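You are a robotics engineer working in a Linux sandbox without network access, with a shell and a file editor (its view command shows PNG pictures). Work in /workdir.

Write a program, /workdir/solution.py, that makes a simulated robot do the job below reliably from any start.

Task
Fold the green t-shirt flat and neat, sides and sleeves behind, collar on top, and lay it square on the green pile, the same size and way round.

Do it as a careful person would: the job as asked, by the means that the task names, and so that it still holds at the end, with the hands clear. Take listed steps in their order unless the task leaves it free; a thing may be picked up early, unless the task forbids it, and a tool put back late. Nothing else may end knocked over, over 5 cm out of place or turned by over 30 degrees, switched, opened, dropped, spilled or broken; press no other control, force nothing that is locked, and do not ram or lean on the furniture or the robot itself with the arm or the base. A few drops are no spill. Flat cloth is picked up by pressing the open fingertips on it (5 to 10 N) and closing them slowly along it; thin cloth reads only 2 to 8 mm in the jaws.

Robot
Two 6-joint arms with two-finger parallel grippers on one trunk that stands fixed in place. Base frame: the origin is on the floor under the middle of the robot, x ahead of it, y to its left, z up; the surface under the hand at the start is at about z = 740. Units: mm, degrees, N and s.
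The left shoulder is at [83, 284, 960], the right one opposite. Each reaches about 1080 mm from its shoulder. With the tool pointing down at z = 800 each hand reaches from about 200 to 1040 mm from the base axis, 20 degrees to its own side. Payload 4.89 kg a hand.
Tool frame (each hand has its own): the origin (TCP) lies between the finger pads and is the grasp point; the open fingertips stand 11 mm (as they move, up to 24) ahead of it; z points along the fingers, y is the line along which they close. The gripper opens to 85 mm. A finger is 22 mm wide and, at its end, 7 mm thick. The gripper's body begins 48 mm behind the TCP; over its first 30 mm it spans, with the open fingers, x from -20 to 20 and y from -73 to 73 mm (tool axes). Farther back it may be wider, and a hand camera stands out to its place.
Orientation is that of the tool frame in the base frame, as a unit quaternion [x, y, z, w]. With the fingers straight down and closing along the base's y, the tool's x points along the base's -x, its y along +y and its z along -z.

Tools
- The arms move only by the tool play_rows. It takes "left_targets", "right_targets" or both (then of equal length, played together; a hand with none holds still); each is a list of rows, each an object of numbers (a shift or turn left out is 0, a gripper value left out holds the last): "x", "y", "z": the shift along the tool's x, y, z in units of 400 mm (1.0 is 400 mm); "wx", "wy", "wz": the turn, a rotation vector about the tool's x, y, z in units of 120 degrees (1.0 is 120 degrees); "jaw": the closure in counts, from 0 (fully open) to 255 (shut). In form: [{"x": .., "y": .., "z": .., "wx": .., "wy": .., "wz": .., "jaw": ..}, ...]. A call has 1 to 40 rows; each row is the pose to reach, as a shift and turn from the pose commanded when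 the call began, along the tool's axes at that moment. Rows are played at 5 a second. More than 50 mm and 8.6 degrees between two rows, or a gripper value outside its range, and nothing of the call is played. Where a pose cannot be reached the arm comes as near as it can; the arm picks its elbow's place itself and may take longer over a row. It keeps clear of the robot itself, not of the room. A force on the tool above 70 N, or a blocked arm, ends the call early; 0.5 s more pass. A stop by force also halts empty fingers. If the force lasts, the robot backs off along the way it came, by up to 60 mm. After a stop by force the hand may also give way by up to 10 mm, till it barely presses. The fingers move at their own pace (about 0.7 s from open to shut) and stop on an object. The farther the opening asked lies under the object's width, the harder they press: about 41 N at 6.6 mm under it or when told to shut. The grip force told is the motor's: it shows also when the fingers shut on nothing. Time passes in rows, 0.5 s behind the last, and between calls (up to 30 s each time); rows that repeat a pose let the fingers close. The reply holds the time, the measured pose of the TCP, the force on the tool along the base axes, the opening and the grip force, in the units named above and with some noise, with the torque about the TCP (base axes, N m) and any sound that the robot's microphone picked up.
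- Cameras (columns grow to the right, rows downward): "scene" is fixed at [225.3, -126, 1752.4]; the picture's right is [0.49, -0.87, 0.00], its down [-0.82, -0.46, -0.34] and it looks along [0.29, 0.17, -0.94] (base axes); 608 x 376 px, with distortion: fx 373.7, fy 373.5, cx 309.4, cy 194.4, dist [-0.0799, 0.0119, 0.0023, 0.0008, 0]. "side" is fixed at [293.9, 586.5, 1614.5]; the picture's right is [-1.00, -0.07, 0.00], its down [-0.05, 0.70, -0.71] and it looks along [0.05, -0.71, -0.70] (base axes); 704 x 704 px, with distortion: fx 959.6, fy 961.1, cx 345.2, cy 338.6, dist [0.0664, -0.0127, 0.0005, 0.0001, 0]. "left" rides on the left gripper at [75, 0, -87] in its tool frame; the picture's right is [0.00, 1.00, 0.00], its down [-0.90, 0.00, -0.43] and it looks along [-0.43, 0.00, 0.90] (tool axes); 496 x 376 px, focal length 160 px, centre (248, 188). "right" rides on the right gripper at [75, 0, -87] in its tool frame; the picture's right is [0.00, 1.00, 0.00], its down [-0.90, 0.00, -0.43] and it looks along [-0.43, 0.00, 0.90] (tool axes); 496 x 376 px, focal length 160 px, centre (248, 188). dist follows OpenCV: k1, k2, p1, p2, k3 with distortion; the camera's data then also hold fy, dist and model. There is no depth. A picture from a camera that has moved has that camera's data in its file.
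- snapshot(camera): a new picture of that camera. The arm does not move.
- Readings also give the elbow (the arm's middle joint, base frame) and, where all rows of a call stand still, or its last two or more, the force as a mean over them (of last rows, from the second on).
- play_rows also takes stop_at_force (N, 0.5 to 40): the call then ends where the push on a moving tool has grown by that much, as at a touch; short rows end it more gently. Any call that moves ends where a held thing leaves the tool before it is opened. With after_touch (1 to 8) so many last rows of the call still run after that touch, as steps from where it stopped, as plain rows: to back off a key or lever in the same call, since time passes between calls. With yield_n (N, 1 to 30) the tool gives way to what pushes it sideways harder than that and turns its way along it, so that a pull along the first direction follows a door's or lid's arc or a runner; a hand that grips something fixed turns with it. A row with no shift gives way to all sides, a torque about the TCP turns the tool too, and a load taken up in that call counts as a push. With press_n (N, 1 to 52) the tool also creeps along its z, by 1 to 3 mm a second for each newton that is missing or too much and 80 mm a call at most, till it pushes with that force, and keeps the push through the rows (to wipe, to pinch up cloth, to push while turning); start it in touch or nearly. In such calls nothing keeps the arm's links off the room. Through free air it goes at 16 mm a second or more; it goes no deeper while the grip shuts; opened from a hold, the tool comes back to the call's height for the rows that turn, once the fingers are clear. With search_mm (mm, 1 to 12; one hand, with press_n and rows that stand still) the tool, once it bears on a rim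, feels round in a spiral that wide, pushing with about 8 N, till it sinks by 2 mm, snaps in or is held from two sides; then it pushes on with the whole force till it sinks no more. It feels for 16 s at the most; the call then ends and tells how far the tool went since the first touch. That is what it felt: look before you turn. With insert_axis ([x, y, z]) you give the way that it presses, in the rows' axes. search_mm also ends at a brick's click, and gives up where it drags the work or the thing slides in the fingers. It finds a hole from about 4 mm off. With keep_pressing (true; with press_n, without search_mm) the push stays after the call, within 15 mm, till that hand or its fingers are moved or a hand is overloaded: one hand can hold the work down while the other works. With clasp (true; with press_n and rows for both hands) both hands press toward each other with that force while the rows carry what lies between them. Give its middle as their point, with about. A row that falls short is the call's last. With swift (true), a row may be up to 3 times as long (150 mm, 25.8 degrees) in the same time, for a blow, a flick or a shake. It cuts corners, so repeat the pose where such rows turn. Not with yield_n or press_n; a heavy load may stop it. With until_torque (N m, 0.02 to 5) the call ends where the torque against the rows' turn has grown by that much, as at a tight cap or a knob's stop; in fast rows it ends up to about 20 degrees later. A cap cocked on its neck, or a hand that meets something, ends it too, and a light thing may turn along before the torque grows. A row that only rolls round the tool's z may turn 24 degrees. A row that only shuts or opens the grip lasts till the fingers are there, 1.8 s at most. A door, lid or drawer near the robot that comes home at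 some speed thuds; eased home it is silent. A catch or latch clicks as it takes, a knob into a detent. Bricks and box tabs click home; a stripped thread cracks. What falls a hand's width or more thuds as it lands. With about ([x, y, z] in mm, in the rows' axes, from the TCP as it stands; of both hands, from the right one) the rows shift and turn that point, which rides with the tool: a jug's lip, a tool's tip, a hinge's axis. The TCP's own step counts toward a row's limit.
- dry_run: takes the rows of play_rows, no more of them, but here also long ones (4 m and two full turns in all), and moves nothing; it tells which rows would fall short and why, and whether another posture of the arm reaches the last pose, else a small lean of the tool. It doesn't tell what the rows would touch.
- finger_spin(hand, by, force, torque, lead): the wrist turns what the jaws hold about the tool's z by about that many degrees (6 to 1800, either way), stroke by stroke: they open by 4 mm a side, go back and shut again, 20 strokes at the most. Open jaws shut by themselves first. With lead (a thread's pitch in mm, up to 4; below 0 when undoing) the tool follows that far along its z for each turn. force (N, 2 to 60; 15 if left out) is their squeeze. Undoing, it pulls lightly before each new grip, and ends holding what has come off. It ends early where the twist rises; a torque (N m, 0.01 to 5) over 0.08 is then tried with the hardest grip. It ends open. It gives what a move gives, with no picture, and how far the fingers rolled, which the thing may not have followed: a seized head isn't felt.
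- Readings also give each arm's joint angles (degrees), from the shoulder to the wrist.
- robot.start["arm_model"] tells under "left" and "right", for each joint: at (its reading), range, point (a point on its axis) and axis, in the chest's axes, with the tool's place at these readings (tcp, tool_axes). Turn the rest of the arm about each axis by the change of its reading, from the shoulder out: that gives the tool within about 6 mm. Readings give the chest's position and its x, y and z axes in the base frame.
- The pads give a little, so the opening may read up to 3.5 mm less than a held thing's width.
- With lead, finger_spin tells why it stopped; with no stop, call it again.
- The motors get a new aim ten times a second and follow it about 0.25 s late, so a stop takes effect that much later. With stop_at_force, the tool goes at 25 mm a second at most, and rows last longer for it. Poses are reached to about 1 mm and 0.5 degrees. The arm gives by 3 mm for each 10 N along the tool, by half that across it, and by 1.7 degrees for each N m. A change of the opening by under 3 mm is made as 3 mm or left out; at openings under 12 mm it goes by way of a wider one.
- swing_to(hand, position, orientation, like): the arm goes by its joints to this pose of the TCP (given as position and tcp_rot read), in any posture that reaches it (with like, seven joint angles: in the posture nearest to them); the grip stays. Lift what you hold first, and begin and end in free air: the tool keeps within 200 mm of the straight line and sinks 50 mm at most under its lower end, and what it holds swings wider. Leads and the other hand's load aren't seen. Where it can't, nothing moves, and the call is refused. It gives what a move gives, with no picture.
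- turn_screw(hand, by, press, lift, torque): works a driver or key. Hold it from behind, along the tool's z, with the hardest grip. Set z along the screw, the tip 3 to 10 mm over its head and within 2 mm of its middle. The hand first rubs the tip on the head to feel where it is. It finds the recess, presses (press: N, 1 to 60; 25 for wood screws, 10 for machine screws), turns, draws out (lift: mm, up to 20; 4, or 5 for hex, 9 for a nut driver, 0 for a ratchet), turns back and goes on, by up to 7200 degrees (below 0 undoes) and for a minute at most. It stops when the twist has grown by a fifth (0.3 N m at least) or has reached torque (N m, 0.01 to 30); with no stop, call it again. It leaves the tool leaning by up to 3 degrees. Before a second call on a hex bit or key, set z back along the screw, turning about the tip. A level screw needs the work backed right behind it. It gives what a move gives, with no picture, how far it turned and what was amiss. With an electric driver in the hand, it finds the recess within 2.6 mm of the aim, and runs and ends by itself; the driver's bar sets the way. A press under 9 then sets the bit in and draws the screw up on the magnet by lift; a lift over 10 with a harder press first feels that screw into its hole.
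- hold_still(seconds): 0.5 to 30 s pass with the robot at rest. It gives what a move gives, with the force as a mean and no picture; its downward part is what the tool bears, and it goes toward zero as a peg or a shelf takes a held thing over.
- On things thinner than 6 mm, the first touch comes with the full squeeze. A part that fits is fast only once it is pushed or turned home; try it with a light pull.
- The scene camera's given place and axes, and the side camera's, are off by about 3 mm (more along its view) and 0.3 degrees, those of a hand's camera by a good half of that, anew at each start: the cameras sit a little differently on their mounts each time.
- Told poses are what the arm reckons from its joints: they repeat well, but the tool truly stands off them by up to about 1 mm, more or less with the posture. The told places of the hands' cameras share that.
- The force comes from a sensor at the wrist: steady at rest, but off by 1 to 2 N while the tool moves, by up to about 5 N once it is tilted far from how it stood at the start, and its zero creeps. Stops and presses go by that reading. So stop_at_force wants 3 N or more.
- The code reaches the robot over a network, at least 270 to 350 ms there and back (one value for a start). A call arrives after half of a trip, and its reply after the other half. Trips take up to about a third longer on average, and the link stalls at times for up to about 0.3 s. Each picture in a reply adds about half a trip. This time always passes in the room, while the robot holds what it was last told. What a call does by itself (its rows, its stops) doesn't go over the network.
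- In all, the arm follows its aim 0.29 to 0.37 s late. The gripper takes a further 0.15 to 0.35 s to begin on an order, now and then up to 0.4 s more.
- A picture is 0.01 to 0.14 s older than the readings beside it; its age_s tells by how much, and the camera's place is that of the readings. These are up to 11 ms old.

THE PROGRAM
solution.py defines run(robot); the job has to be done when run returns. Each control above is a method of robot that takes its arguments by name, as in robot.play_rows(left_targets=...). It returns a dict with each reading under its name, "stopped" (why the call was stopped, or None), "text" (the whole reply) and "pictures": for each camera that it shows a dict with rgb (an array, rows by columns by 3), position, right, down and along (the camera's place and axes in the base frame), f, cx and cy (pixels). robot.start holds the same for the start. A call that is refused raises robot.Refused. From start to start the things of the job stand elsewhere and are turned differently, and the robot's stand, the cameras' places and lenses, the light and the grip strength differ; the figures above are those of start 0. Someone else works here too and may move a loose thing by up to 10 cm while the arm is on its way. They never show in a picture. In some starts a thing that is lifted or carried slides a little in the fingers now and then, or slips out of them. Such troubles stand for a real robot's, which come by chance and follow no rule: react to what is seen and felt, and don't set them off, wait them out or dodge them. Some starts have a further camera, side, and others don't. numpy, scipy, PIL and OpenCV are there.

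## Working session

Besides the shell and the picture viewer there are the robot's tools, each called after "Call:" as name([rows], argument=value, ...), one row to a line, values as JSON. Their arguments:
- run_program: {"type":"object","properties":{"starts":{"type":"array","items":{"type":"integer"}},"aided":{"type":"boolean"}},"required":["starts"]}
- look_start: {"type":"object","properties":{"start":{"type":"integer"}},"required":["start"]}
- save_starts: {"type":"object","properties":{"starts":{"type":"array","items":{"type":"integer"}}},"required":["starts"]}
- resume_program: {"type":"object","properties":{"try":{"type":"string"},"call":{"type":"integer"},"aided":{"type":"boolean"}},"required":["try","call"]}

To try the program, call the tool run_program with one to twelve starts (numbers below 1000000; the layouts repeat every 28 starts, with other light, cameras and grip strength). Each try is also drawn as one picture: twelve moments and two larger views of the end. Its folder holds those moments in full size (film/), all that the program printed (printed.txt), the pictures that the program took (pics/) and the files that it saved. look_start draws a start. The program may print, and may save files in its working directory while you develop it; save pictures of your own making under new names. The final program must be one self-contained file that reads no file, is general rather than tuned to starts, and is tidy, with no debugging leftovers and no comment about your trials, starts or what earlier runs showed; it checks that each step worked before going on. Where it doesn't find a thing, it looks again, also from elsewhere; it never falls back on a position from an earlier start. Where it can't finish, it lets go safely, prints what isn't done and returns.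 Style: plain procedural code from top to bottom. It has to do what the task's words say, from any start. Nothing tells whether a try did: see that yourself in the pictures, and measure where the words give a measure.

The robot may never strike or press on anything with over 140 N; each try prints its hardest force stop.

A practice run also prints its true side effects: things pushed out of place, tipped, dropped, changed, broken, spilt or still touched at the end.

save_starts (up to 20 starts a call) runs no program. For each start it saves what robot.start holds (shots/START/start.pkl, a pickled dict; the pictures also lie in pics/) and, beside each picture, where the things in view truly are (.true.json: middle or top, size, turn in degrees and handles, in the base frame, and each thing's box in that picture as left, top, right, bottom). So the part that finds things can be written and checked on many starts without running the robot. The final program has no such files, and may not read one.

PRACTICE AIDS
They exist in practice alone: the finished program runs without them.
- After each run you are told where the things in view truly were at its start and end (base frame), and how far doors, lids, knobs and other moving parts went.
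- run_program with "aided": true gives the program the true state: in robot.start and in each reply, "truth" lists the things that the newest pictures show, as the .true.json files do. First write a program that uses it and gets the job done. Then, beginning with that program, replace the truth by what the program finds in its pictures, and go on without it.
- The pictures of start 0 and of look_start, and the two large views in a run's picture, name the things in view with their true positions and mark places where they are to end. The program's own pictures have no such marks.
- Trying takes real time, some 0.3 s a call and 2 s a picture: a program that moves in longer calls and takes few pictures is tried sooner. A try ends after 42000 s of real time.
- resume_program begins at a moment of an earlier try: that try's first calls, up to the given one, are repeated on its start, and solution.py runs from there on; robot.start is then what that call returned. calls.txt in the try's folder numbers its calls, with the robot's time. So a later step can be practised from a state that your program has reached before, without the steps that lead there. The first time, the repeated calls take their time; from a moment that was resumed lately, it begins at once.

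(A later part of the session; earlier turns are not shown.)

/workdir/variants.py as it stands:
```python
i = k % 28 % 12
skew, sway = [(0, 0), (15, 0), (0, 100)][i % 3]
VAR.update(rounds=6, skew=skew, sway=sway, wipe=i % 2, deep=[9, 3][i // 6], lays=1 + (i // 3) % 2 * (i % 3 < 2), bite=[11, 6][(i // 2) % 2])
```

```bash
cd /workdir; ls; wc -l core.py dev.py variants.py calib.py; ls runs | tail -20
```

```text
__pycache__
build.sh
calib.py
core.py
core_007.py
core_008.py
crop.py
dev.py
geo.py
hm.py
lay.py
lg.py
lib.py
mock.py
mont.py
pics
runs
shots
solution.py
start0
summ.py
t1.py
t2.py
t3.py
t4.py
t5.py
t6.py
t7.py
t8.py
t9.py
tables.json
variants.py
vw.py
  923 core.py
   40 dev.py
    3 variants.py
   29 calib.py
  995 total
007_start6
007_start7
007_start8
007_start9
008_start12
008_start13
008_start14
008_start15
008_start16
008_start17
008_start18
008_start19
008_start20
008_start21
008_start22
008_start23
009_start0
009_start1
009_start2
009_start3
```

```bash
cd /workdir; cat core.py
```

```text
"""Spread a crumpled t-shirt, fold it, and lay it square on the pile of folded ones.

Lengths are in mm and angles in degrees, in the robot's base frame.
"""
import itertools

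import cv2
import numpy as np
from scipy.ndimage import binary_fill_holes, gaussian_filter1d, label
from scipy.spatial.transform import Rotation, Slerp

HANDS = ("left", "right")
SIDE = {"left": 1, "right": -1}
TABLE = 740.0                      # height of the table's top
TIP = 24.0                         # the shut fingertips stand this far ahead of the TCP
HEM, LENGTH = 350.0, 475.0         # rough width and length of the spread shirt
WOOD = np.array([155.0, 128.0, 92.0])  # the table's colour, to which each camera is balanced
UP = np.array([0.0, 0.0, 1.0])
DOWN = Rotation.from_quat([0, 1, 0, 0])

state = {}
VAR = {}


# ---------------------------------------------------------------- geometry

def xy(x, y):
    return np.array([x, y], float)


def at(point, z):
    return np.array([point[0], point[1], z], float)


def norm(v):
    return np.linalg.norm(v, axis=-1)


def unit(v):
    return v / np.maximum(norm(v), 1e-9)[..., None]


def wrap(angle):
    return (angle + 180) % 360 - 180


def bearing(v):
    return np.degrees(np.arctan2(v[..., 1], v[..., 0]))


def toward(angle):
    return xy(np.cos(np.radians(angle)), np.sin(np.radians(angle)))


def left_of(v):
    return xy(-v[1], v[0])


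# ---------------------------------------------------------------- a model of the arms

RADII = np.repeat([68, 58, 58, 42, 46, 46, 46, 22, 18, 24], 6)
# Ways to hold the tool, as (turn, direction of lean, lean). In the level ones both fingertips touch the table.
FREE = np.array([(turn, way, lean) for turn in (0, -30, 30, -60, 60) for lean in (0, 7, 14, 22, 30, 40, 50, 62, 76, 90)
                 for way in (range(-180, 180, 45) if lean else [0])], float)
LEVEL = np.array([(turn, 0, lean) for turn in range(-75, 76, 15) for lean in range(-52, 53, 4)], float)


def heading(hand, p):
    """The direction of the arm's plane when its wrist is over p."""
    dx, dy = p[..., 0] - 60, p[..., 1] - 420 * SIDE[hand]
    return np.degrees(np.arctan2(dy, dx) + SIDE[hand] * np.arcsin(134 / np.maximum(np.hypot(dx, dy), 140)))


def arm(hand, p, rot):
    """For tool poses: beads along the links, the room left to limits and furniture, and the last joint's angle."""
    p = np.atleast_2d(p)
    x, y, z = rot.as_matrix().reshape(-1, 3, 3).transpose(2, 0, 1)
    wrist2 = p - 242 * z
    a = np.radians(heading(hand, wrist2))
    out = np.stack([np.cos(a), np.sin(a), 0 * a], -1)
    across = np.cross(UP, out)
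    inward = -SIDE[hand] * across
    link = unit(np.cross(z, across))
    wrist1 = wrist2 - 100 * link
    base = np.array([60, 420 * SIDE[hand], 960]) + 0 * p
    radius, rise = ((wrist1 - base) * out).sum(1), wrist1[:, 2] - 960
    reach = np.hypot(radius, rise)
    c = np.clip(reach, 60, 816)
    a = np.arctan2(rise, radius) + np.arccos(np.clip((425 ** 2 + c * c - 392 ** 2) / (850 * c), -1, 1))
    elbow = base + 425 * (np.cos(a)[:, None] * out + np.sin(a)[:, None] * UP)
    fore = base + radius[:, None] * out + rise[:, None] * UP
    links = [(base - 170 * UP, base + 20 * UP), (base + 138 * inward, elbow + 138 * inward),
             (elbow + 150 * inward, elbow), (elbow, fore), (fore - 15 * inward, wrist1), (wrist1 - 20 * link, wrist2),
             (wrist2 - 20 * z, p - 75 * z), (p - 55 * z - 45 * y, p - 55 * z + 45 * y), (p - 55 * z, p + 15 * z),
             (p - 100 * z, p - 90 * z + 78 * x)]
    beads = np.stack([s + (e - s) * t for s, e in links for t in np.linspace(0, 1, 6)], 1)
    roll = np.degrees(np.arctan2((x * np.cross(z, link)).sum(1), -(x * link).sum(1)))
    itself = (norm(beads[:, 24:, None] - beads[:, None, :12]) - RADII[24:, None] - RADII[:12]).min((1, 2))
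    trunk = (np.maximum(beads[:, 24:, 0] - 175, beads[:, 24:, 2] - 805) - RADII[24:]).min(1)
    wall = (state["table"]["far"] - beads[..., 0] - RADII).min(1)
    height = beads[..., 2] - RADII - TABLE
    room = np.min([798 - reach, radius - 170, (168 - abs(roll)) * 3, itself - 25, trunk - 15, wall - 20,
                   height[:, 12:42].min(1) - 15, height[:, -1] - 8, (norm(np.cross(z, across)) - 0.35) * 200], 0)
    return beads, room, roll


def roll_of(hand, pose):
    return arm(hand, *pose)[2][0]


def gap(left, right):
    """The least distance between the two arms, from their beads."""
    a, b = left[..., 12:, :], right[..., 12:, :]
    square = (a * a).sum(-1)[..., :, None] + (b * b).sum(-1)[..., None, :] - 2 * a @ np.swapaxes(b, -1, -2)
    return (np.sqrt(np.maximum(square, 0)) - RADII[12:, None] - RADII[12:]).min((-1, -2))


def stances(hand, tip, yaw, tilt=None):
    """Tool poses with the fingertips at tip that close along yaw + 90. With a tilt, they are poses to pinch in."""
    plane = heading(hand, tip)
    turn, way, lean = (FREE if tilt is None else LEVEL).T
    yaw = plane + np.clip(yaw - plane, -165, 165) + turn
    way = plane + way if tilt is None else yaw
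    rot = Rotation.from_euler("ZYZ", np.c_[way, -lean, yaw - way], degrees=True) * DOWN
    rot = rot * Rotation.from_euler("x", -(tilt or 0), degrees=True)
    z = rot.apply(UP)
    p = tip - TIP * z + np.outer(11 * norm(z[:, :2]), UP)
    beads, room, _ = arm(hand, p, rot)
    cost = abs(turn) / 12 + abs(lean) / 8 + np.maximum(-room, 0) + 100 * (abs(yaw - plane) > 166)
    return dict(p=p, rot=rot, z=z, beads=beads, room=room, cost=cost, turn=turn)


def choose(options, before):
    """The cheapest stance for each hand that keeps the arms apart: their numbers and the cost."""
    costs = [o["cost"] + (0 if z is None else 4 * norm(o["z"] - z)) for o, z in zip(options, before)]
    picks = [np.argmin(c) for c in costs]
    if len(options) == 1 or gap(*[o["beads"][i] for o, i in zip(options, picks)]) > 30:
        return picks, sum(c.min() for c in costs)
    i, j = [np.argsort(c)[:40] for c in costs]
    apart = gap(options[0]["beads"][i, None].astype(np.float32), options[1]["beads"][None, j].astype(np.float32))
    both = costs[0][i, None] + costs[1][j] + np.maximum(30 - apart, 0) / 2
    a, b = np.unravel_index(np.argmin(both), both.shape)
    return [i[a], j[b]], both[a, b]


def plan(ways, holding=(), tilt=0):
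    """Tool poses for ways of (fingertip point, closing direction). A way begins with a pinch unless the hand is holding.

    Returns the poses of each hand and a cost, which is high where the arms cannot follow.
    """
    choices = []
    for hand, way in ways.items():
        points, yaws = [w[0] for w in way], np.array([w[1] - 90.0 for w in way])
        rolls = yaws - heading(hand, np.array(points))
        halves = sorted(range(-5, 6), key=lambda k: abs(rolls + 180 * k).max())[:2]
        if hand in holding:
            halves = [round((roll_of(hand, state["pose"][hand]) - rolls[0]) / 180)]
        choices.append([])
        for k in halves:
            first, turn = None, 0
            if hand not in holding:
                first = stances(hand, points[0], yaws[0] + 180 * k, tilt * (-1) ** k)
                turn = first["turn"][np.argmin(first["cost"])]
            steps = [stances(hand, p, a + 180 * k + turn) for p, a in zip(points, yaws)]
            twist = abs(rolls + 180 * k + turn)
            choices[-1].append(([first or steps[0]] + steps[1:], np.maximum(twist - 165, 0).sum() / 8 + twist.mean() / 100))
    best = None
    for combination in itertools.product(*choices):
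        total, before = sum(c[1] for c in combination), [None] * len(ways)
        poses = {hand: [] for hand in ways}
        for options in zip(*[c[0] for c in combination]):
            picks, cost = choose(options, before)
            total, before = total + cost, [o["z"][i] for o, i in zip(options, picks)]
            for hand, o, i in zip(ways, options, picks):
                poses[hand].append((o["p"][i], o["rot"][i]))
        if best is None or total < best[1]:
            best = poses, total
    return best


def rest_pose(hand):
    return np.array([470.0, 470.0 * SIDE[hand], 1080.0]), DOWN


def viewpoint(hand, point, height, yaw):
    """A tool pose from which the hand's camera looks down on the point from that height."""
    place, ray = state["camera"][hand]
    plane = heading(hand, point)
    turn, way, lean = FREE.T
    rot = Rotation.from_euler("ZYZ", np.c_[plane + way, -lean, yaw + turn - plane - way], degrees=True) * DOWN
    rot = rot * Rotation.align_vectors([UP], [ray])[0]
    p = point - rot.apply(place + height * ray)
    i = np.argmin(abs(turn) / 30 + lean / 8 + np.maximum(-arm(hand, p, rot)[1], 0))
    return p[i], rot[i]


# ---------------------------------------------------------------- moving

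def measured(hand):
    reading = state["reading"]
    return np.array(reading[hand + "_position"], float), Rotation.from_quat(reading[hand + "_tcp_rot"])


def fingertips(hand):
    p, rot = state["pose"][hand]
    return p + TIP * rot.apply(UP)


def holds(hand):
    return 0.8 < state["reading"][hand + "_opening"] < 22


def shifted(pose, shift):
    return pose[0] + shift, pose[1]


def play(tracks, openings=None, **options):
    """Play a pose a row for each hand. Returns whether the rows ran to their end."""
    def row(origin, pose, opening):
        shift = origin[1].inv().apply(pose[0] - origin[0]) / 400
        turn = (origin[1].inv() * pose[1]).as_rotvec(degrees=True) / 120
        values = dict(zip(("x", "y", "z", "wx", "wy", "wz"), map(float, [*shift, *turn])))
        if opening is not None:
            values["jaw"] = float(np.interp(opening, [0, 14, 29.5, 49.2, 72.4, 85], [255, 200, 160, 107, 40, 0]))
        return values

    count = max(map(len, tracks.values()))
    openings = np.broadcast_to(openings, count)
    for start in range(0, count, 40):
        part = slice(start, start + 40)
        rows = {hand + "_targets": [row(state["pose"][hand], *step) for step in zip(track[part], openings[part])]
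                for hand, track in tracks.items()}
        state["reading"] = state["robot"].play_rows(**rows, **options)
        arrived = not state["reading"]["stopped"]
        for hand, track in tracks.items():
            (p, rot), (aim, aimed) = measured(hand), track[part][-1]
            force = np.array(state["reading"][hand + "_ft_force"])
            loaded = norm(force) > 4
            off = np.degrees((rot.inv() * aimed).magnitude())
            state["pose"][hand] = p - 0.3 * force * loaded, rot if off > (3 if loaded else 0.7) else aimed
            arrived = arrived and (norm(p - aim) < 12 or "press_n" in options)
        if not arrived:
            return False
    return True


def unwound(hand, start, end):
    """Poses from start to end such that the last joint does not pass its stop."""
    a, b = roll_of(hand, start), roll_of(hand, end)
    def spin(angle):
        return Rotation.from_euler("z", angle, degrees=True)
    lean = Slerp([0, 1], Rotation.concatenate([start[1] * spin(a), end[1] * spin(b)]))
    steps = np.linspace(0, 1, int(abs(b - a) // 50) + 2)[1:]
    return [(start[0] + (end[0] - start[0]) * t, lean(t) * spin(-a - (b - a) * t)) for t in steps]


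def paced(ways, step):
    """Rows of at most that length through the poses of each hand, which the hands pass together."""
    keys = {}
    for hand, way in ways.items():
        times, poses = [0.0], [state["pose"][hand]]
        for i, pose in enumerate(way):
            more = unwound(hand, poses[-1], pose)
            poses += more
            times += list(i + np.arange(1, len(more) + 1) / len(more))
        keys[hand] = times, np.array([q[0] for q in poses]), Slerp(times, Rotation.concatenate([q[1] for q in poses]))

    def sample(hand, t):
        times, points, turns = keys[hand]
        return np.stack([np.interp(t, times, c) for c in points.T], -1), turns(t)

    times = np.unique(np.round(np.concatenate([k[0] for k in keys.values()]), 9))
    rows = np.full(len(times) - 1, 1e-3)
    for hand in ways:
        p, rot = sample(hand, times)
        turned = np.degrees((rot[:-1].inv() * rot[1:]).magnitude())
        rows = np.max([rows, norm(np.diff(p, axis=0)) / step, turned / (8.2 * max(step / 48, 1))], 0)
    rows = np.r_[0, np.cumsum(rows)]
    for count in itertools.count(1):
        ramp = np.arange(1, count + 1)
        speed = np.minimum(1, np.minimum(ramp, ramp[::-1]) / 2.5)
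        if speed.sum() >= rows[-1]:
            break
    times = np.interp(np.cumsum(speed) / speed.sum() * rows[-1], rows, times)
    return {hand: sample(hand, times) for hand in ways}


def move(ways, step=48, opening=None, **options):
    tracks = {hand: [(p[i], rot[i]) for i in range(len(p))] for hand, (p, rot) in paced(ways, step).items()}
    if step > 50:
        tracks = {hand: track + track[-1:] for hand, track in tracks.items()}
        options["swift"] = True
    return play(tracks, opening, **options)


def travel(goals, opening=None):
    """Bring empty hands to poses, high over the cloth, and one after the other where they would meet."""
    def high(pose):
        return shifted(pose, max(0, TABLE + 170 - pose[0][2]) * UP)

    def clearance(ways):
        poses = {hand: state["pose"][hand] for hand in HANDS} | paced(ways, 60)
        left, right = [arm(hand, *poses[hand]) for hand in HANDS]
        return min(gap(left[0], right[0]).min() - 20, left[1].min() + 25, right[1].min() + 25, 0)

    routes = [{hand: [high(goal)] for hand, goal in goals.items()}]
    for lead in goals:
        for wait in (lambda hand: high(state["pose"][hand]), rest_pose):
            routes.append({hand: [high(goal) if hand == lead else wait(hand), high(goal)] for hand, goal in goals.items()})
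    routes.append({hand: [rest_pose(hand), high(goal)] for hand, goal in goals.items()})
    for lead in goals:
        routes.append({hand: [rest_pose(hand), high(goal) if hand == lead else rest_pose(hand), high(goal)]
                       for hand, goal in goals.items()})
    for _ in range(2):
        best = None
        for route in routes:
            ways = {hand: [high(state["pose"][hand])] + way + [goals[hand]] for hand, way in route.items()}
            score = clearance(ways)
            if best is None or score > best[0] + 3:
                best = score, ways
            if score == 0:
                break
        if move(best[1], 80, opening):
            return True
        routes = routes[1 + 2 * len(goals):]
    return False


def let_go(hands=HANDS, onward=None):
    """Open the fingers. Onward is the way in which the cloth was being laid: they then brush its edge flat."""
    play({hand: [state["pose"][hand]] for hand in hands}, 30 if onward is None else 20)
    if onward is not None:
        move({hand: [shifted(state["pose"][hand], at(28 * onward, 3)), shifted(state["pose"][hand], at(45 * onward, 20))]
              for hand in hands}, 15)


def set_down():
    """After a slip: lower what the hands still hold onto the table, and let go."""
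    hands = [hand for hand in HANDS if holds(hand)]
    if hands:
        move({hand: [shifted(state["pose"][hand], min(0, TABLE + 110 - fingertips(hand)[2]) * UP)] for hand in hands})
< truncated lines 342-639 >
...een"][cv2.dilate(mask.astype(np.uint8), disc(8)) > 0].all():
            break
        if mask is None:
            mask = shirt_in(overhead(scan(middle, False) + scan(middle, True)))
        if mask is None:
            return view, None
        centre = GRID[mask].mean(0).astype(float)
    return view, shirt_in(view)


def tip_grip(points, i, inset=14):
    """Where to pinch the tip at point i of an outline, and the direction into the cloth."""
    inward = unit(points[np.arange(i - 22, i + 23) % len(points)].mean(0) - points[i])
    ahead = points[(i + 22) % len(points)] - points[i - 22]
    inward = unit(inward + unit(left_of(ahead)))
    return points[i] + inset * inward, bearing(inward)


def find_hem(points):
    """The hem's corners in an outline, in the order of the outline, or None."""
    before, after = points - np.roll(points, 25, 0), np.roll(points, -25, 0) - points
    bend = wrap(bearing(after) - bearing(before))
    corners = [i for i in np.flatnonzero(bend > 50) if bend[i] == bend[np.arange(i - 20, i + 21) % len(points)].max()]
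    best = None
    for i, j in itertools.permutations(corners, 2):
        edge = points[np.arange(i, j if j > i else j + len(points)) % len(points)]
        along, width = unit(points[j] - points[i]), norm(points[j] - points[i])
        bulge = abs((edge - points[i]) @ left_of(along)).max()
        if not 0.75 * HEM < width < 1.1 * HEM or bulge > 25:
            continue
        sides = [points[(k + way * np.arange(20, 70)) % len(points)] - points[k] for k, way in ((i, -1), (j, 1))]
        slant = max(abs(wrap(bearing(side) - bearing(along) - 90)).max() for side in sides)
        flaw = slant + bulge + abs(width - HEM) / 5
        if slant < 28 and (best is None or flaw < best[0]):
            best = flaw, points[i], points[j]
    return best and best[1:]


def measure_body(points):
    """The frame of a shirt that lies spread: the hem's middle, the way to the collar, and its measures. Else None."""
    hem = find_hem(points)
    if hem is None:
        return None
    origin, ahead = (hem[0] + hem[1]) / 2, left_of(unit(hem[1] - hem[0]))
    for _ in range(3):
        u, v = (points - origin) @ ahead, (points - origin) @ left_of(ahead)
        if not 0.9 * LENGTH < u.max() < 1.1 * LENGTH:
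            return None
        sides = [np.median(v[(u > 60) & (u < 220) & (v * way > 0)]) for way in (1, -1)]
        collar = [points[np.argmax(np.where(abs(v * way - 60) < 45, u, 0))] for way in (1, -1)]
        waist = origin + ahead * 140 + left_of(ahead) * np.mean(sides)
        origin = origin + ahead * np.median(u[(u < 60) & (abs(v) < 110)])
        ahead = unit(np.mean(collar, 0) - waist)
        origin = waist + ahead * ((origin - waist) @ ahead)
    if not 72 < norm(collar[0] - collar[1]) < 130:
        return None
    return dict(origin=origin, ahead=ahead, length=(np.mean(collar, 0) - origin) @ ahead, width=sides[0] - sides[1])


def corner_grip(mask, direction, inset=14):
    """The point of a mask that lies farthest in a direction and that far inside."""
    inside = GRID[cv2.distanceTransform(mask.astype(np.uint8), cv2.DIST_L2, 5) * PIXEL >= inset + 1].astype(float)
    return inside[np.argmax(inside @ direction)]


# ---------------------------------------------------------------- spreading

def work_place():
    """Where the middle of the hem lies for folding. The collar then points to the left."""
    near = state["table"]["near"]
    x = max(near + 240, min(near + 300, 700), 555)
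    return xy(x, max(pile_corners()[:, 1].max() + 70, -180, 420 - np.sqrt(1030 ** 2 - (x + 100) ** 2)))


def hang_and_lay(view, grips, closing, lift, lay, spans, holding=(), inward=None):
    """Lift two points of the shirt, pull the cloth between them taut, and lay it down.

    lift and lay are lists of (middle of the hands, height, direction from the right hand to the left).
    spans has the width when lifted and the one expected. Inward is given when the hands take an edge, not tips.
    """
    ways, slant = {}, 0 if inward is None else 90
    for hand in HANDS:
        offset = slant + 180 * round((closing[hand] - lift[0][2] - slant) / 180)
        ways[hand] = [(grips[hand], closing[hand])]
        for keys, span in zip((lift, lay), spans):
            ways[hand] += [(at(middle + SIDE[hand] * toward(line) * span / 2, z), line + offset) for middle, z, line in keys]
    poses, _ = plan(ways, holding)
    if not (pinch({hand: poses[hand] for hand in HANDS if hand not in holding}, view, inward) and carry(poses, 1, 1 + len(lift), 60)):
        set_down()
        return False
    outward = at(toward(lift[-1][2]), 0)
    move({hand: [shifted(state["pose"][hand], SIDE[hand] * outward * (spans[1] - spans[0] + 90) / 2)] for hand in HANDS}, 10, stop_at_force=3)
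    more = (norm(fingertips("left") - fingertips("right")) - 12 - spans[1]) / 2
    poses = {hand: [shifted(pose, SIDE[hand] * more * at(toward(key[2]), 0)) for pose, key in zip(poses[hand][-len(lay):], lay)]
             for hand in HANDS}
    if inward is not None:
        carry(poses, 0, 2, step=44)
        state["robot"].snapshot(camera="scene")
    if not (all(map(holds, HANDS)) and carry(poses, 0 if inward is None else 2, step=44)):
        set_down()
        return False
    let_go(onward=None if inward is None or not VAR['wipe'] else unit(lay[-1][0] - lay[-2][0]))
    return True


def lay_by_tips(view, grips, closing, holding=()):
    """Lay the shirt down from two tips, away from the robot. Returns the places of the tips, or None."""
    near = state["table"]["near"]
    y = min(work_place()[1] + 260, state["table"]["left"] - 280)
    start = max(near + 15, 370)
    end = min(start + 460, 975)
    middle = (grips["left"] + grips["right"])[:2] / 2
    line = 90 + wrap(bearing(grips["left"] - grips["right"]) - 90)
    span = min(norm(grips["left"] - grips["right"]) + 40, 470)
    lift = [(xy(start + 60, y), TABLE + 450, 90)]
    if not holding:
        lift.insert(0, ((middle + lift[0][0]) / 2, TABLE + 300, (line + 90) / 2))
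    lay = [(xy(start, y), TABLE + 440, 90), (xy(start + 110, y), TABLE + 340, 90), (xy(end, y), TABLE + 22, 90)]
    laid = hang_and_lay(view, grips, closing, lift, lay, (span, 540), holding)
    return [fingertips(hand)[:2] for hand in HANDS] if laid else None


def draw_out(view, points):
    """Hang the heap from its leftmost tip, trail it over the table, and take the trailing tip with the other hand."""
    grip, inward = tip_grip(points, np.argmax(points[:, 1]))
    inward = wrap(inward + 90) - 90
    x, y = max(state["table"]["near"] + 200, 520), max(work_place()[1], -200)
    poses, _ = plan({"left": [(at(grip, TABLE + 3), inward), (at(grip, TABLE + 300), inward), (at((x, y + 40), TABLE + 660), -90),
                              (at((x, y + 200), TABLE + 530), -90), (at((x, y + 440), TABLE + 300), -90)]})
    travel({"right": rest_pose("right")})
    if not (pinch(poses, view) and carry(poses, 1, 3, 70) and carry(poses, 3)):
        set_down()
        return None
    travel({"right": viewpoint("right", at((x, y + 150), TABLE), 360, -90)})
    mask = shirt_in(overhead([look("right")]))
    if mask is None:
        set_down()
        return None
    points = outline(mask)
    grip, inward = tip_grip(points, np.argmax(np.where(points[:, 1] < points[:, 1].min() + 110, points @ [0.9, -1], -np.inf)))
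    return lay_by_tips(None, {"left": fingertips("left"), "right": at(grip, TABLE + 3)}, {"left": -90, "right": inward}, ["left"])


def lay_by_apex(view, points, ends):
    """The shirt lies doubled along the line between the ends: take the tip farthest from it, and the far end."""
    apex = np.argmax(abs((points - ends[0]) @ left_of(unit(ends[1] - ends[0]))))
    end = max(ends, key=lambda end: norm(end - points[apex]))
    far = np.argmax(np.where(norm(points - end) < 90, norm(points - points[apex]), 0))
    tips = dict(zip(HANDS, sorted((tip_grip(points, i) for i in (apex, far)), key=lambda tip: -tip[0][1])))
    return lay_by_tips(view, {hand: at(tips[hand][0], TABLE + 3) for hand in HANDS}, {hand: tips[hand][1] for hand in HANDS})


def lay_by_hem(view, mask, hem, turn_over):
    """Lift the shirt by the corners of its hem and lay it across the table at the work place."""
    along = unit(hem[1] - hem[0])
    inward = left_of(along)
    corners = [corner_grip(mask & (norm(GRID - corner) < 90), way * along - inward) + VAR['deep'] * inward for corner, way in zip(hem, (-1, 1))]
    right, left = corners[::-1] if turn_over else corners
    line = 90 + wrap(bearing(left - right) - 90)
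    place = work_place()
    limit = min(state["table"]["left"] - 20, np.sqrt(1010 ** 2 - (place[0] - 195) ** 2) - 340)
    drag = np.clip(limit - place[1] - LENGTH, 15, 100)
    top = place + xy(0, LENGTH + drag)
    lift = [((left + right) / 2 + 60 * inward, TABLE + 200, line)]
    skew, side = VAR['skew'], VAR['sway']
    lay = [((lift[0][0] + top) / 2, TABLE + LENGTH + 40, (line + skew) / 2), (top - xy(side, 0), TABLE + LENGTH + 10, skew),
           (top - xy(side / 2, 110), TABLE + 400, skew), (top - xy(-side / 2, 310), TABLE + 250, skew / 2),
           (top - xy(-side / 4, 435), TABLE + 100, 0), (place + xy(0, 14 + drag / 3), TABLE + 25, 0), (place + xy(0, 14), TABLE + 12, 0)]
    return hang_and_lay(view, {"left": at(left, TABLE + 2), "right": at(right, TABLE + 2)}, dict.fromkeys(HANDS, bearing(inward)),
                        lift, lay, (norm(left - right), HEM - 28), inward=inward)


def spread(centre):
    """Work on the shirt until it lies flat and face down at the work place. Returns a view of it and its frame, or None."""
    ends, narrow = None, 0
    for _ in range(VAR.get('rounds', 9)):
        view, mask = find_shirt(centre)
        if mask is None:
            return None
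        points = outline(mask)
        hem, body = find_hem(points), measure_body(points)
        face_up = (view["flame"] & mask).sum() * PIXEL ** 2 > 300
        if body and not face_up and norm(body["origin"] - work_place()) < 70 and abs(bearing(body["ahead"]) - 90) < 15:
            narrow += 1
            if body["width"] > 0.92 * HEM and VAR['lays'] == 1 or narrow > 1:
                return view, body
        centre = work_place() + xy(0, LENGTH / 2)
        if hem:
            ends = None
            lay_by_hem(view, mask, hem, face_up if body else (hem[1] - hem[0]) @ [1, 1] < 0)
        else:
            ends = lay_by_apex(view, points, ends) if ends else draw_out(view, points)
    return None


# ---------------------------------------------------------------- folding

def fold(view, corners, inward, reaches, land):
    """Pinch an edge at two corners and lay it over inward, about a crease that lies that far from each corner."""
    ways = {}
    for hand, corner in corners.items():
        grip, reach = corner + VAR['deep'] * inward, reaches[hand] - VAR['deep']
        ways[hand] = [(at(grip + inward * reach * (1 - np.cos(a)), TABLE + 2 + 0.8 * reach * np.sin(a) + land * a / np.pi), bearing(inward))
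                      for a in np.radians(np.arange(0, 181, 30))]
    poses, _ = plan(ways)
    if not (pinch(poses, view, inward) and carry(poses, step=35)):
        set_down()
        return False
    let_go(onward=inward if VAR['wipe'] else None)
    return True


def fold_side(view, body, way):
    """Fold one side and its sleeve onto the back, a little narrower at the hem."""
    mask, ahead, out = shirt_in(view), body["ahead"], way * left_of(body["ahead"])
    u = (GRID - body["origin"]) @ ahead
    corners = {"left": corner_grip(mask & (u > 0.5 * LENGTH) & on_table(0), out + 0.35 * ahead), "right": corner_grip(mask, out - ahead)}
    half = {"left": state["pile"]["width"] / 2, "right": state["pile"]["width"] / 2 - 8}
    return fold(view, corners, -out, {hand: (corners[hand] - body["origin"]) @ out - half[hand] for hand in HANDS}, 14)


def fold_hem(view, body):
    """Fold the lower half onto the back of the upper one."""
    mask, ahead = shirt_in(view), body["ahead"]
    corners = {hand: corner_grip(mask, -SIDE[hand] * left_of(ahead) - ahead) for hand in HANDS}
    crease = body["origin"] + ahead * (body["length"] - state["pile"]["length"] - 12)
    return fold(view, corners, ahead, {hand: (crease - corners[hand]) @ ahead for hand in HANDS}, 28)


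def put_on_pile(view, body):
    """Lift the folded shirt by its fold and lay it on the pile, face up."""
    mask, pile = shirt_in(view), state["pile"]
    packet = rectangle(outline(mask), body["ahead"])
    ahead, length, top = packet["ahead"], pile["length"] + 10, pile["top"]
    print('packet', packet)
    corners = {hand: corner_grip(mask, -ahead - SIDE[hand] * left_of(ahead), 16) for hand in HANDS}
    line, goal = bearing(ahead) - 90, bearing(pile["ahead"]) + 90
    middle = packet["centre"] + ahead * ((np.mean(list(corners.values()), 0) - packet["centre"]) @ ahead + VAR['bite'])
    final = pile["centre"] - pile["ahead"] * (length / 2 - 2 - 16 - VAR['bite'])
    start, end = middle + 150 * ahead, final + pile["ahead"] * (length - 10)
    keys = [(middle + 60 * ahead, TABLE + 130, line)]
    keys += [(start + (end - start) * t, top + length + 15, line + (goal - line) * t) for t in np.linspace(0, 1, 5)]
    keys += [(final + pile["ahead"] * u, top + z, goal) for u, z in ((length - 30, length - 25), (0.5 * length, 0.6 * length), (35, 60), (0, 20))]
    ways = {}
    for hand in HANDS:
        v = abs((corners[hand] - middle) @ left_of(ahead))
        ways[hand] = [(at(corners[hand] + VAR['bite'] * ahead, TABLE + 4), line + 90)]
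        ways[hand] += [(at(c + SIDE[hand] * v * toward(a), z), a + 90) for c, z, a in keys]
    poses, _ = plan(ways)
    done = pinch(poses, view, ahead, 50, 9) and carry(poses, 1, 7, 45)
    state["robot"].snapshot(camera="scene")
    if not (done and carry(poses, 7, step=30)):
        set_down()
        return False
    let_go()
    return True


def run(robot):
    state.update(robot=robot, reading=robot.start, camera={}, balance={})
    state["pose"] = {hand: measured(hand) for hand in HANDS}
    view = find_table()
    state["pile"] = measure_pile(spot_pile(view))
    print(state["table"], state["pile"])
    result = spread(GRID[shirt_in(view)].mean(0).astype(float))
    if not result:
        return
    view, body = result
    print(body)
    centre = body["origin"] + body["ahead"] * LENGTH / 2
    for way in (-1, 1):
        for _ in range(2):
            done = fold_side(view, body, way)
            view = survey(centre, 350, TABLE + 8, way > 0 and done)
            if done:
                break
            VAR['deep'] = 9
    for _ in range(2):
        done = fold_hem(view, body)
        view = survey(body["origin"] + body["ahead"] * 340, 330, TABLE + 14, True)
        if done:
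            break
        VAR['deep'] = 9
    put_on_pile(view, body)
    overhead(look_at_pile(state["pile"]["centre"]), state["pile"]["top"] + 12)
```

```bash
cd /workdir; sed -n 338,642p core.py
```

```text
    """After a slip: lower what the hands still hold onto the table, and let go."""
    hands = [hand for hand in HANDS if holds(hand)]
    if hands:
        move({hand: [shifted(state["pose"][hand], min(0, TABLE + 110 - fingertips(hand)[2]) * UP)] for hand in hands})
    let_go()


def pinch(poses, view=None, inward=None, opening=45, force=7):
    """Press the open fingertips on the cloth and shut them, at the first pose of each hand.

    Given the way into the cloth, only the outer fingers move: they push its edge against the inner ones.
    """
    sweep = np.zeros(3) if inward is None else at(inward, 0) * (opening / 2 - 1.5)
    if not travel({hand: shifted(way[0], 55 * UP - sweep) for hand, way in poses.items()}, opening):
        return False
    if view is not None and not still_there(view, next(iter(poses))):
        return False
    move({hand: [shifted(way[0], -sweep)] for hand, way in poses.items()}, 25)
    if inward is None:
        play({hand: [state["pose"][hand]] for hand in poses}, 0, press_n=force)
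    else:
        shut = np.array([0.25, 0.5, 0.75, 1, 1, 1, 1])
        play({hand: [shifted(state["pose"][hand], sweep * t) for t in np.r_[0, shut[:-1]]] for hand in poses},
             opening * (1 - shut), press_n=force)
    if all(holds(hand) for hand in poses):
        return True
    let_go(poses)
    return False


def carry(poses, start=1, end=None, step=48):
    """Move hands that hold cloth through their poses. Returns whether they still hold it."""
    move({hand: way[start:end] for hand, way in poses.items()}, step)
    return all(holds(hand) for hand in poses)


# ---------------------------------------------------------------- seeing

PIXEL = 2.0
GRID = np.stack(np.meshgrid(1400 - PIXEL * np.arange(660), 950 - PIXEL * np.arange(1000), indexing="ij"), -1).astype(np.float32)


def to_pixels(points):
    return (GRID[0, 0] - points)[..., ::-1] / PIXEL


def project(picture, points):
    """Columns and rows at which the picture shows the points."""
    d = points - np.asarray(picture["position"], np.float32)
    x, y, z = [d @ np.asarray(picture[axis], np.float32) for axis in ("right", "down", "along")]
    x, y = x / np.maximum(z, 1e-3), y / np.maximum(z, 1e-3)
    if "dist" in picture:
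        k1, k2, p1, p2, k3 = map(float, picture["dist"])
        r2 = np.minimum(x * x + y * y, 2)
        k = 1 + r2 * (k1 + r2 * (k2 + r2 * k3))
        x, y = x * k + 2 * p1 * x * y + p2 * (r2 + 2 * x * x), y * k + p1 * (r2 + 2 * y * y) + 2 * p2 * x * y
    return picture["cx"] + picture["f"] * x, picture["cy"] + picture.get("fy", picture["f"]) * y


def look(hand, picture=None):
    """A picture from the hand's camera, cut off above the fingers. Notes where the camera sits on the hand."""
    picture = dict(picture or state["robot"].snapshot(camera=hand)["pictures"][hand], name=hand)
    p, rot = measured(hand)
    rows = int(project(picture, p + rot.apply([14, 0, 27]))[1])
    picture["whole"], picture["rgb"] = picture["rgb"], picture["rgb"][:rows]
    middle = np.tan(np.arctan((np.array([0, rows]) - picture["cy"]) / picture["f"]).mean())
    ray = unit(picture["along"] + middle * np.array(picture["down"]))
    state["camera"][hand] = rot.inv().apply(picture["position"] - p), rot.inv().apply(ray)
    return picture


def sample(picture, points):
    """The picture's colours at a grid of points, and where it shows them."""
    cols, rows = [np.clip(c, -9, 9999).astype(np.float32) for c in project(picture, points)]
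    height, width = picture["rgb"].shape[:2]
    seen = (cols > 1) & (cols < width - 2) & (rows > 1) & (rows < height - 2)
    return cv2.remap(picture["rgb"].astype(np.float32), cols, rows, cv2.INTER_CUBIC), seen


def woodlike(image):
    r, g, b = np.moveaxis(image, -1, 0)
    return (r > 0.97 * g) & (r > 1.3 * b) & (g > 1.1 * b) & (r > 45)


def on_table(margin=6):
    t, x, y = state["table"], GRID[..., 0], GRID[..., 1]
    return (x > t["near"] + margin) & (x < t["far"] - margin) & (y < t["left"] - margin) & (y > t["right"] + margin)


def overhead(pictures, z=TABLE + 4):
    """The pictures drawn onto the level plane at height z, with masks of what they show there."""
    points = np.dstack([GRID, np.full(GRID.shape[:2], z, np.float32)])
    image, best = np.zeros_like(points), np.full(GRID.shape[:2], np.inf)
    for picture in pictures:
        colours, seen = sample(picture, points)
        wood = colours[seen & on_table() & woodlike(colours)]
        if len(wood) > 5000:
            state["balance"][picture["name"]] = WOOD / np.median(wood, 0)
        d = points - np.asarray(picture["position"], np.float32)
        cost = norm(d) / picture["f"] + 3 * norm(d[..., :2]) / abs(d[..., 2])
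        take = seen & (cost < best)
        image[take], best[take] = colours[take] * state["balance"].get(picture["name"], 1), cost[take]
    r, g, b = np.moveaxis(cv2.GaussianBlur(image, (0, 0), 0.7), -1, 0)
    green = (r < 0.97 * g) & (g > 1.15 * b) & (g > 20)
    flame = (r > 2.6 * b) & (r > 1.2 * g) & (r > 110)
    white = (b > 0.8 * r) & (b > 140) & on_table()
    cloth = cv2.morphologyEx((green | flame | white).astype(np.uint8), cv2.MORPH_CLOSE, disc(5)) > 0
    return dict(image=image, seen=np.isfinite(best), green=green, flame=flame, white=white, wood=woodlike(image), z=z,
                cloth=binary_fill_holes(cloth & on_table(-8)), eyes=[np.array(p["position"]) for p in pictures])


def disc(radius):
    size = 2 * round(radius / PIXEL) + 1
    return cv2.getStructuringElement(cv2.MORPH_ELLIPSE, (size, size))


def blobs(mask, radius=3, least=4000):
    """The parts of a mask that a disc fits into, the largest first."""
    mask = cv2.morphologyEx(mask.astype(np.uint8), cv2.MORPH_OPEN, disc(radius))
    _, labels, stats, _ = cv2.connectedComponentsWithStats(mask, connectivity=4)
    return [labels == i for i in np.argsort(-stats[:, 4]) if i and stats[i, 4] * PIXEL ** 2 > least]


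def outline(mask):
    """Points every 2 mm round a blob, with the blob on their left."""
    contour = max(cv2.findContours(mask.astype(np.uint8), cv2.RETR_EXTERNAL, cv2.CHAIN_APPROX_NONE)[0], key=len)[:, 0]
    points = gaussian_filter1d(GRID[contour[:, 1], contour[:, 0]].astype(float), 1.5, axis=0, mode="wrap")
    if cv2.contourArea(points.astype(np.float32), oriented=True) < 0:
        points = points[::-1]
    run = np.r_[0, np.cumsum(norm(np.diff(points, axis=0)))]
    points = np.stack([np.interp(np.arange(0, run[-1], 2), run, c) for c in points.T], -1)
    ahead = unit(np.roll(points, -2, 0) - np.roll(points, 2, 0))
    return points + ahead[:, ::-1] * [1, -1] * PIXEL / 2


def survey(centre, height=420, z=TABLE + 4, narrow=False):
    """Look down on the table round the centre with both hands."""
    apart, yaw = (110, 0) if narrow else (0.45 * height, 90)
    travel({hand: viewpoint(hand, at(centre + xy(0, SIDE[hand] * apart), z), height, yaw * SIDE[hand]) for hand in HANDS})
    return overhead([look(hand) for hand in HANDS], z)


def still_there(view, hand):
    """Whether the cloth under the hand lies as it did in the view."""
    picture = look(hand)
    now = overhead([dict(picture, rgb=picture["whole"])], view["z"])
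    near = (norm(GRID - fingertips(hand)[:2]) < 70) & now["seen"] & view["seen"]
    gone = now["wood"] & ~now["cloth"] & (cv2.erode(view["cloth"].astype(np.uint8), disc(14)) > 0)
    come = now["green"] & (cv2.dilate(view["cloth"].astype(np.uint8), disc(35)) == 0)
    return (near & (gone | come)).sum() * PIXEL ** 2 < 500


def scan(x, lengthwise):
    """Look over the table from high up, along its length or across it."""
    travel({hand: viewpoint(hand, at((x, 280 * SIDE[hand]), TABLE), 620, 0 if lengthwise else 90 * SIDE[hand]) for hand in HANDS})
    return [look(hand) for hand in HANDS]


def table_extent(pictures, axis, band):
    """From where to where the table reaches along an axis, judged within a band of the other one. Else None."""
    view = overhead(pictures, TABLE)
    counted = view["seen"] & (GRID[..., 1 - axis] > band[0]) & (GRID[..., 1 - axis] < band[1])
    share = ((view["green"] | view["wood"]) & counted).sum(1 - axis) / (counted.sum(1 - axis) + 1)
    labels, count = label(share > 0.7)
    if count == 0:
        return None
    along = (GRID[:, 0, 0], GRID[0, :, 1])[axis][labels == 1 + np.argmax(np.bincount(labels)[1:])]
    return float(along.min()), float(along.max())


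def find_table():
    """Note where the table's edges are. Returns a view of the table, or None."""
    table = state["table"] = dict(near=100, far=1400, left=950, right=-1050)
    for hand in HANDS:
        look(hand, state["robot"].start["pictures"].get(hand))
    pictures = scan(560, False)
    depth = table_extent(pictures, 0, (-350, 350))
    if depth is None:
        return None
    table["near"], table["far"] = depth
    pictures += scan(np.mean(depth) - 40, True)
    length = table_extent(pictures, 1, depth)
    if length is None:
        return None
    table["right"], table["left"] = length
    return overhead(pictures, TABLE + 20)


def edge_lines(points, centre, ahead):
    """The median distances of an outline's four sides from a centre: ahead, left, behind, right."""
    distances = []
    for direction in (ahead, left_of(ahead), -ahead, -left_of(ahead)):
        out, along = (points - centre) @ direction, (points - centre) @ left_of(direction)
        distances.append(np.median(out[(out > 0) & (abs(along) < 0.6 * abs(along).max())]))
    return np.array(distances)


def rectangle(points, ahead):
    """The rectangle that an outline follows, turned as nearly as possible toward ahead."""
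    centre = (points.min(0) + points.max(0)) / 2
    for _ in range(3):
        slopes = []
        for direction in (left_of(ahead), -ahead, -left_of(ahead)):
            out, along = (points - centre) @ direction, (points - centre) @ left_of(direction)
            side = (out > 0) & (abs(along) < 0.65 * abs(along).max())
            slopes.append(np.polyfit(along[side], out[side], 1)[0])
        ahead = toward(bearing(ahead) - np.degrees(np.arctan(np.mean(slopes))))
        front, left, back, right = edge_lines(points, centre, ahead)
        centre = centre + ahead * (front - back) / 2 + left_of(ahead) * (left - right) / 2
    return dict(centre=centre, ahead=ahead, length=front + back, width=left + right)


def logo(view, mask):
    """The middle of the flame within a mask and the direction in which it points, or None."""
    flames = blobs(view["flame"] & mask, 2, 400)
    if not flames:
        return None
    flame = GRID[flames[0]].mean(0)
    bars = blobs(view["white"] & mask & (norm(GRID - flame) < 75), 3, 300)
    return (flame, unit(flame - GRID[bars[0]].mean(0))) if bars else None


def spot_pile(view):
    """The middle of the squarest piece of cloth that shows a logo, or None."""
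    best = None
    for part in blobs(view["cloth"], 30, 25000):
        points = outline(part).astype(np.float32)
        centre, size, _ = cv2.minAreaRect(points)
        fill = cv2.contourArea(points) / (size[0] * size[1])
        if fill > 0.82 and (view["flame"] & part).any() and (best is None or fill > best[0]):
            best = fill, np.array(centre)


def top_height(pictures, centre):
    """The height at which two pictures agree on the print round the centre."""
    patch = np.stack(np.meshgrid(np.arange(-60, 61, 2), np.arange(-60, 61, 2)), -1) + centre
    heights, scores = np.arange(TABLE, TABLE + 150), []
    for z in heights:
        points = np.dstack([patch, np.full(patch.shape[:2], z)])
        a, b = [sample(picture, points)[0][..., 0].ravel() for picture in pictures]
        scores.append(np.corrcoef(a, b)[0, 1])
    return heights[np.nanargmax(scores)]


def look_at_pile(centre):
    """Two pictures from the right hand, the second from straight above the centre."""
    pictures = []
    for shift in (xy(0, 170), xy(0, 0)):
        travel({"left": rest_pose("left"), "right": viewpoint("right", at(centre + shift, TABLE + 40), 350, 0)})
        pictures.append(look("right"))
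    return pictures


def measure_pile(centre):
    """Look at the pile from close by. Returns its rectangle, with ahead toward the collar, or None."""
    for _ in range(3):
        pictures = look_at_pile(centre)
        view = overhead(pictures[1:], TABLE + 40)
        parts = [part for part in blobs(view["cloth"], 20, 25000) if logo(view, part)]
        if not parts:
            return None
        part = min(parts, key=lambda part: norm(GRID[part].mean(0) - centre))
        seen_at, flame = GRID[part].mean(0).astype(float), logo(view, part)[0]
        if norm(seen_at - centre) < 35:
            top = top_height(pictures, flame)
            view = overhead(pictures[1:], top - 10)
            part = min(blobs(view["cloth"], 20, 25000), key=lambda part: norm(GRID[part].mean(0) - centre))
            mark = logo(view, part)
            return mark and dict(rectangle(outline(part), mark[1]), top=top + 4, flame=mark[0])
        centre = seen_at
    return None


def pile_corners(margin=0):
    pile = state["pile"]
    ahead, left = pile["ahead"] * (pile["length"] / 2 + margin), left_of(pile["ahead"]) * (pile["width"] / 2 + margin)
    return pile["centre"] + np.array([ahead + left, ahead - left, -ahead - left, -ahead + left])


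def pile_shadow(view):
    """The part of a view that the pile fills."""
    foot, mask = pile_corners(16), np.zeros(GRID.shape[:2], np.uint8)
    eye = min(view["eyes"], key=lambda eye: norm(eye[:2] - state["pile"]["centre"]))
    top = eye[:2] + (foot - eye[:2]) * (eye[2] - view["z"]) / (eye[2] - state["pile"]["top"])
    cv2.fillConvexPoly(mask, cv2.convexHull(to_pixels(np.r_[foot, top]).astype(np.int32)), 1)
    return mask > 0


def shirt_in(view):
    """The mask of the shirt in a view, or None."""
    parts = blobs(view["cloth"] & ~pile_shadow(view))
    return parts[0] if parts else None


def find_shirt(centre):
    """Look for the shirt round the centre, then all over the table. Returns a view that has all of it, and its mask."""
    middle = (state["table"]["near"] + state["table"]["far"]) / 2 - 40
    for _ in range(3):
        view = survey(centre)
        mask = shirt_in(view)
        if mask is not None and view["seen"][cv2.dilate(mask.astype(np.uint8), disc(8)) > 0].all():
            break
        if mask is None:
            mask = shirt_in(overhead(scan(middle, False) + scan(middle, True)))
```

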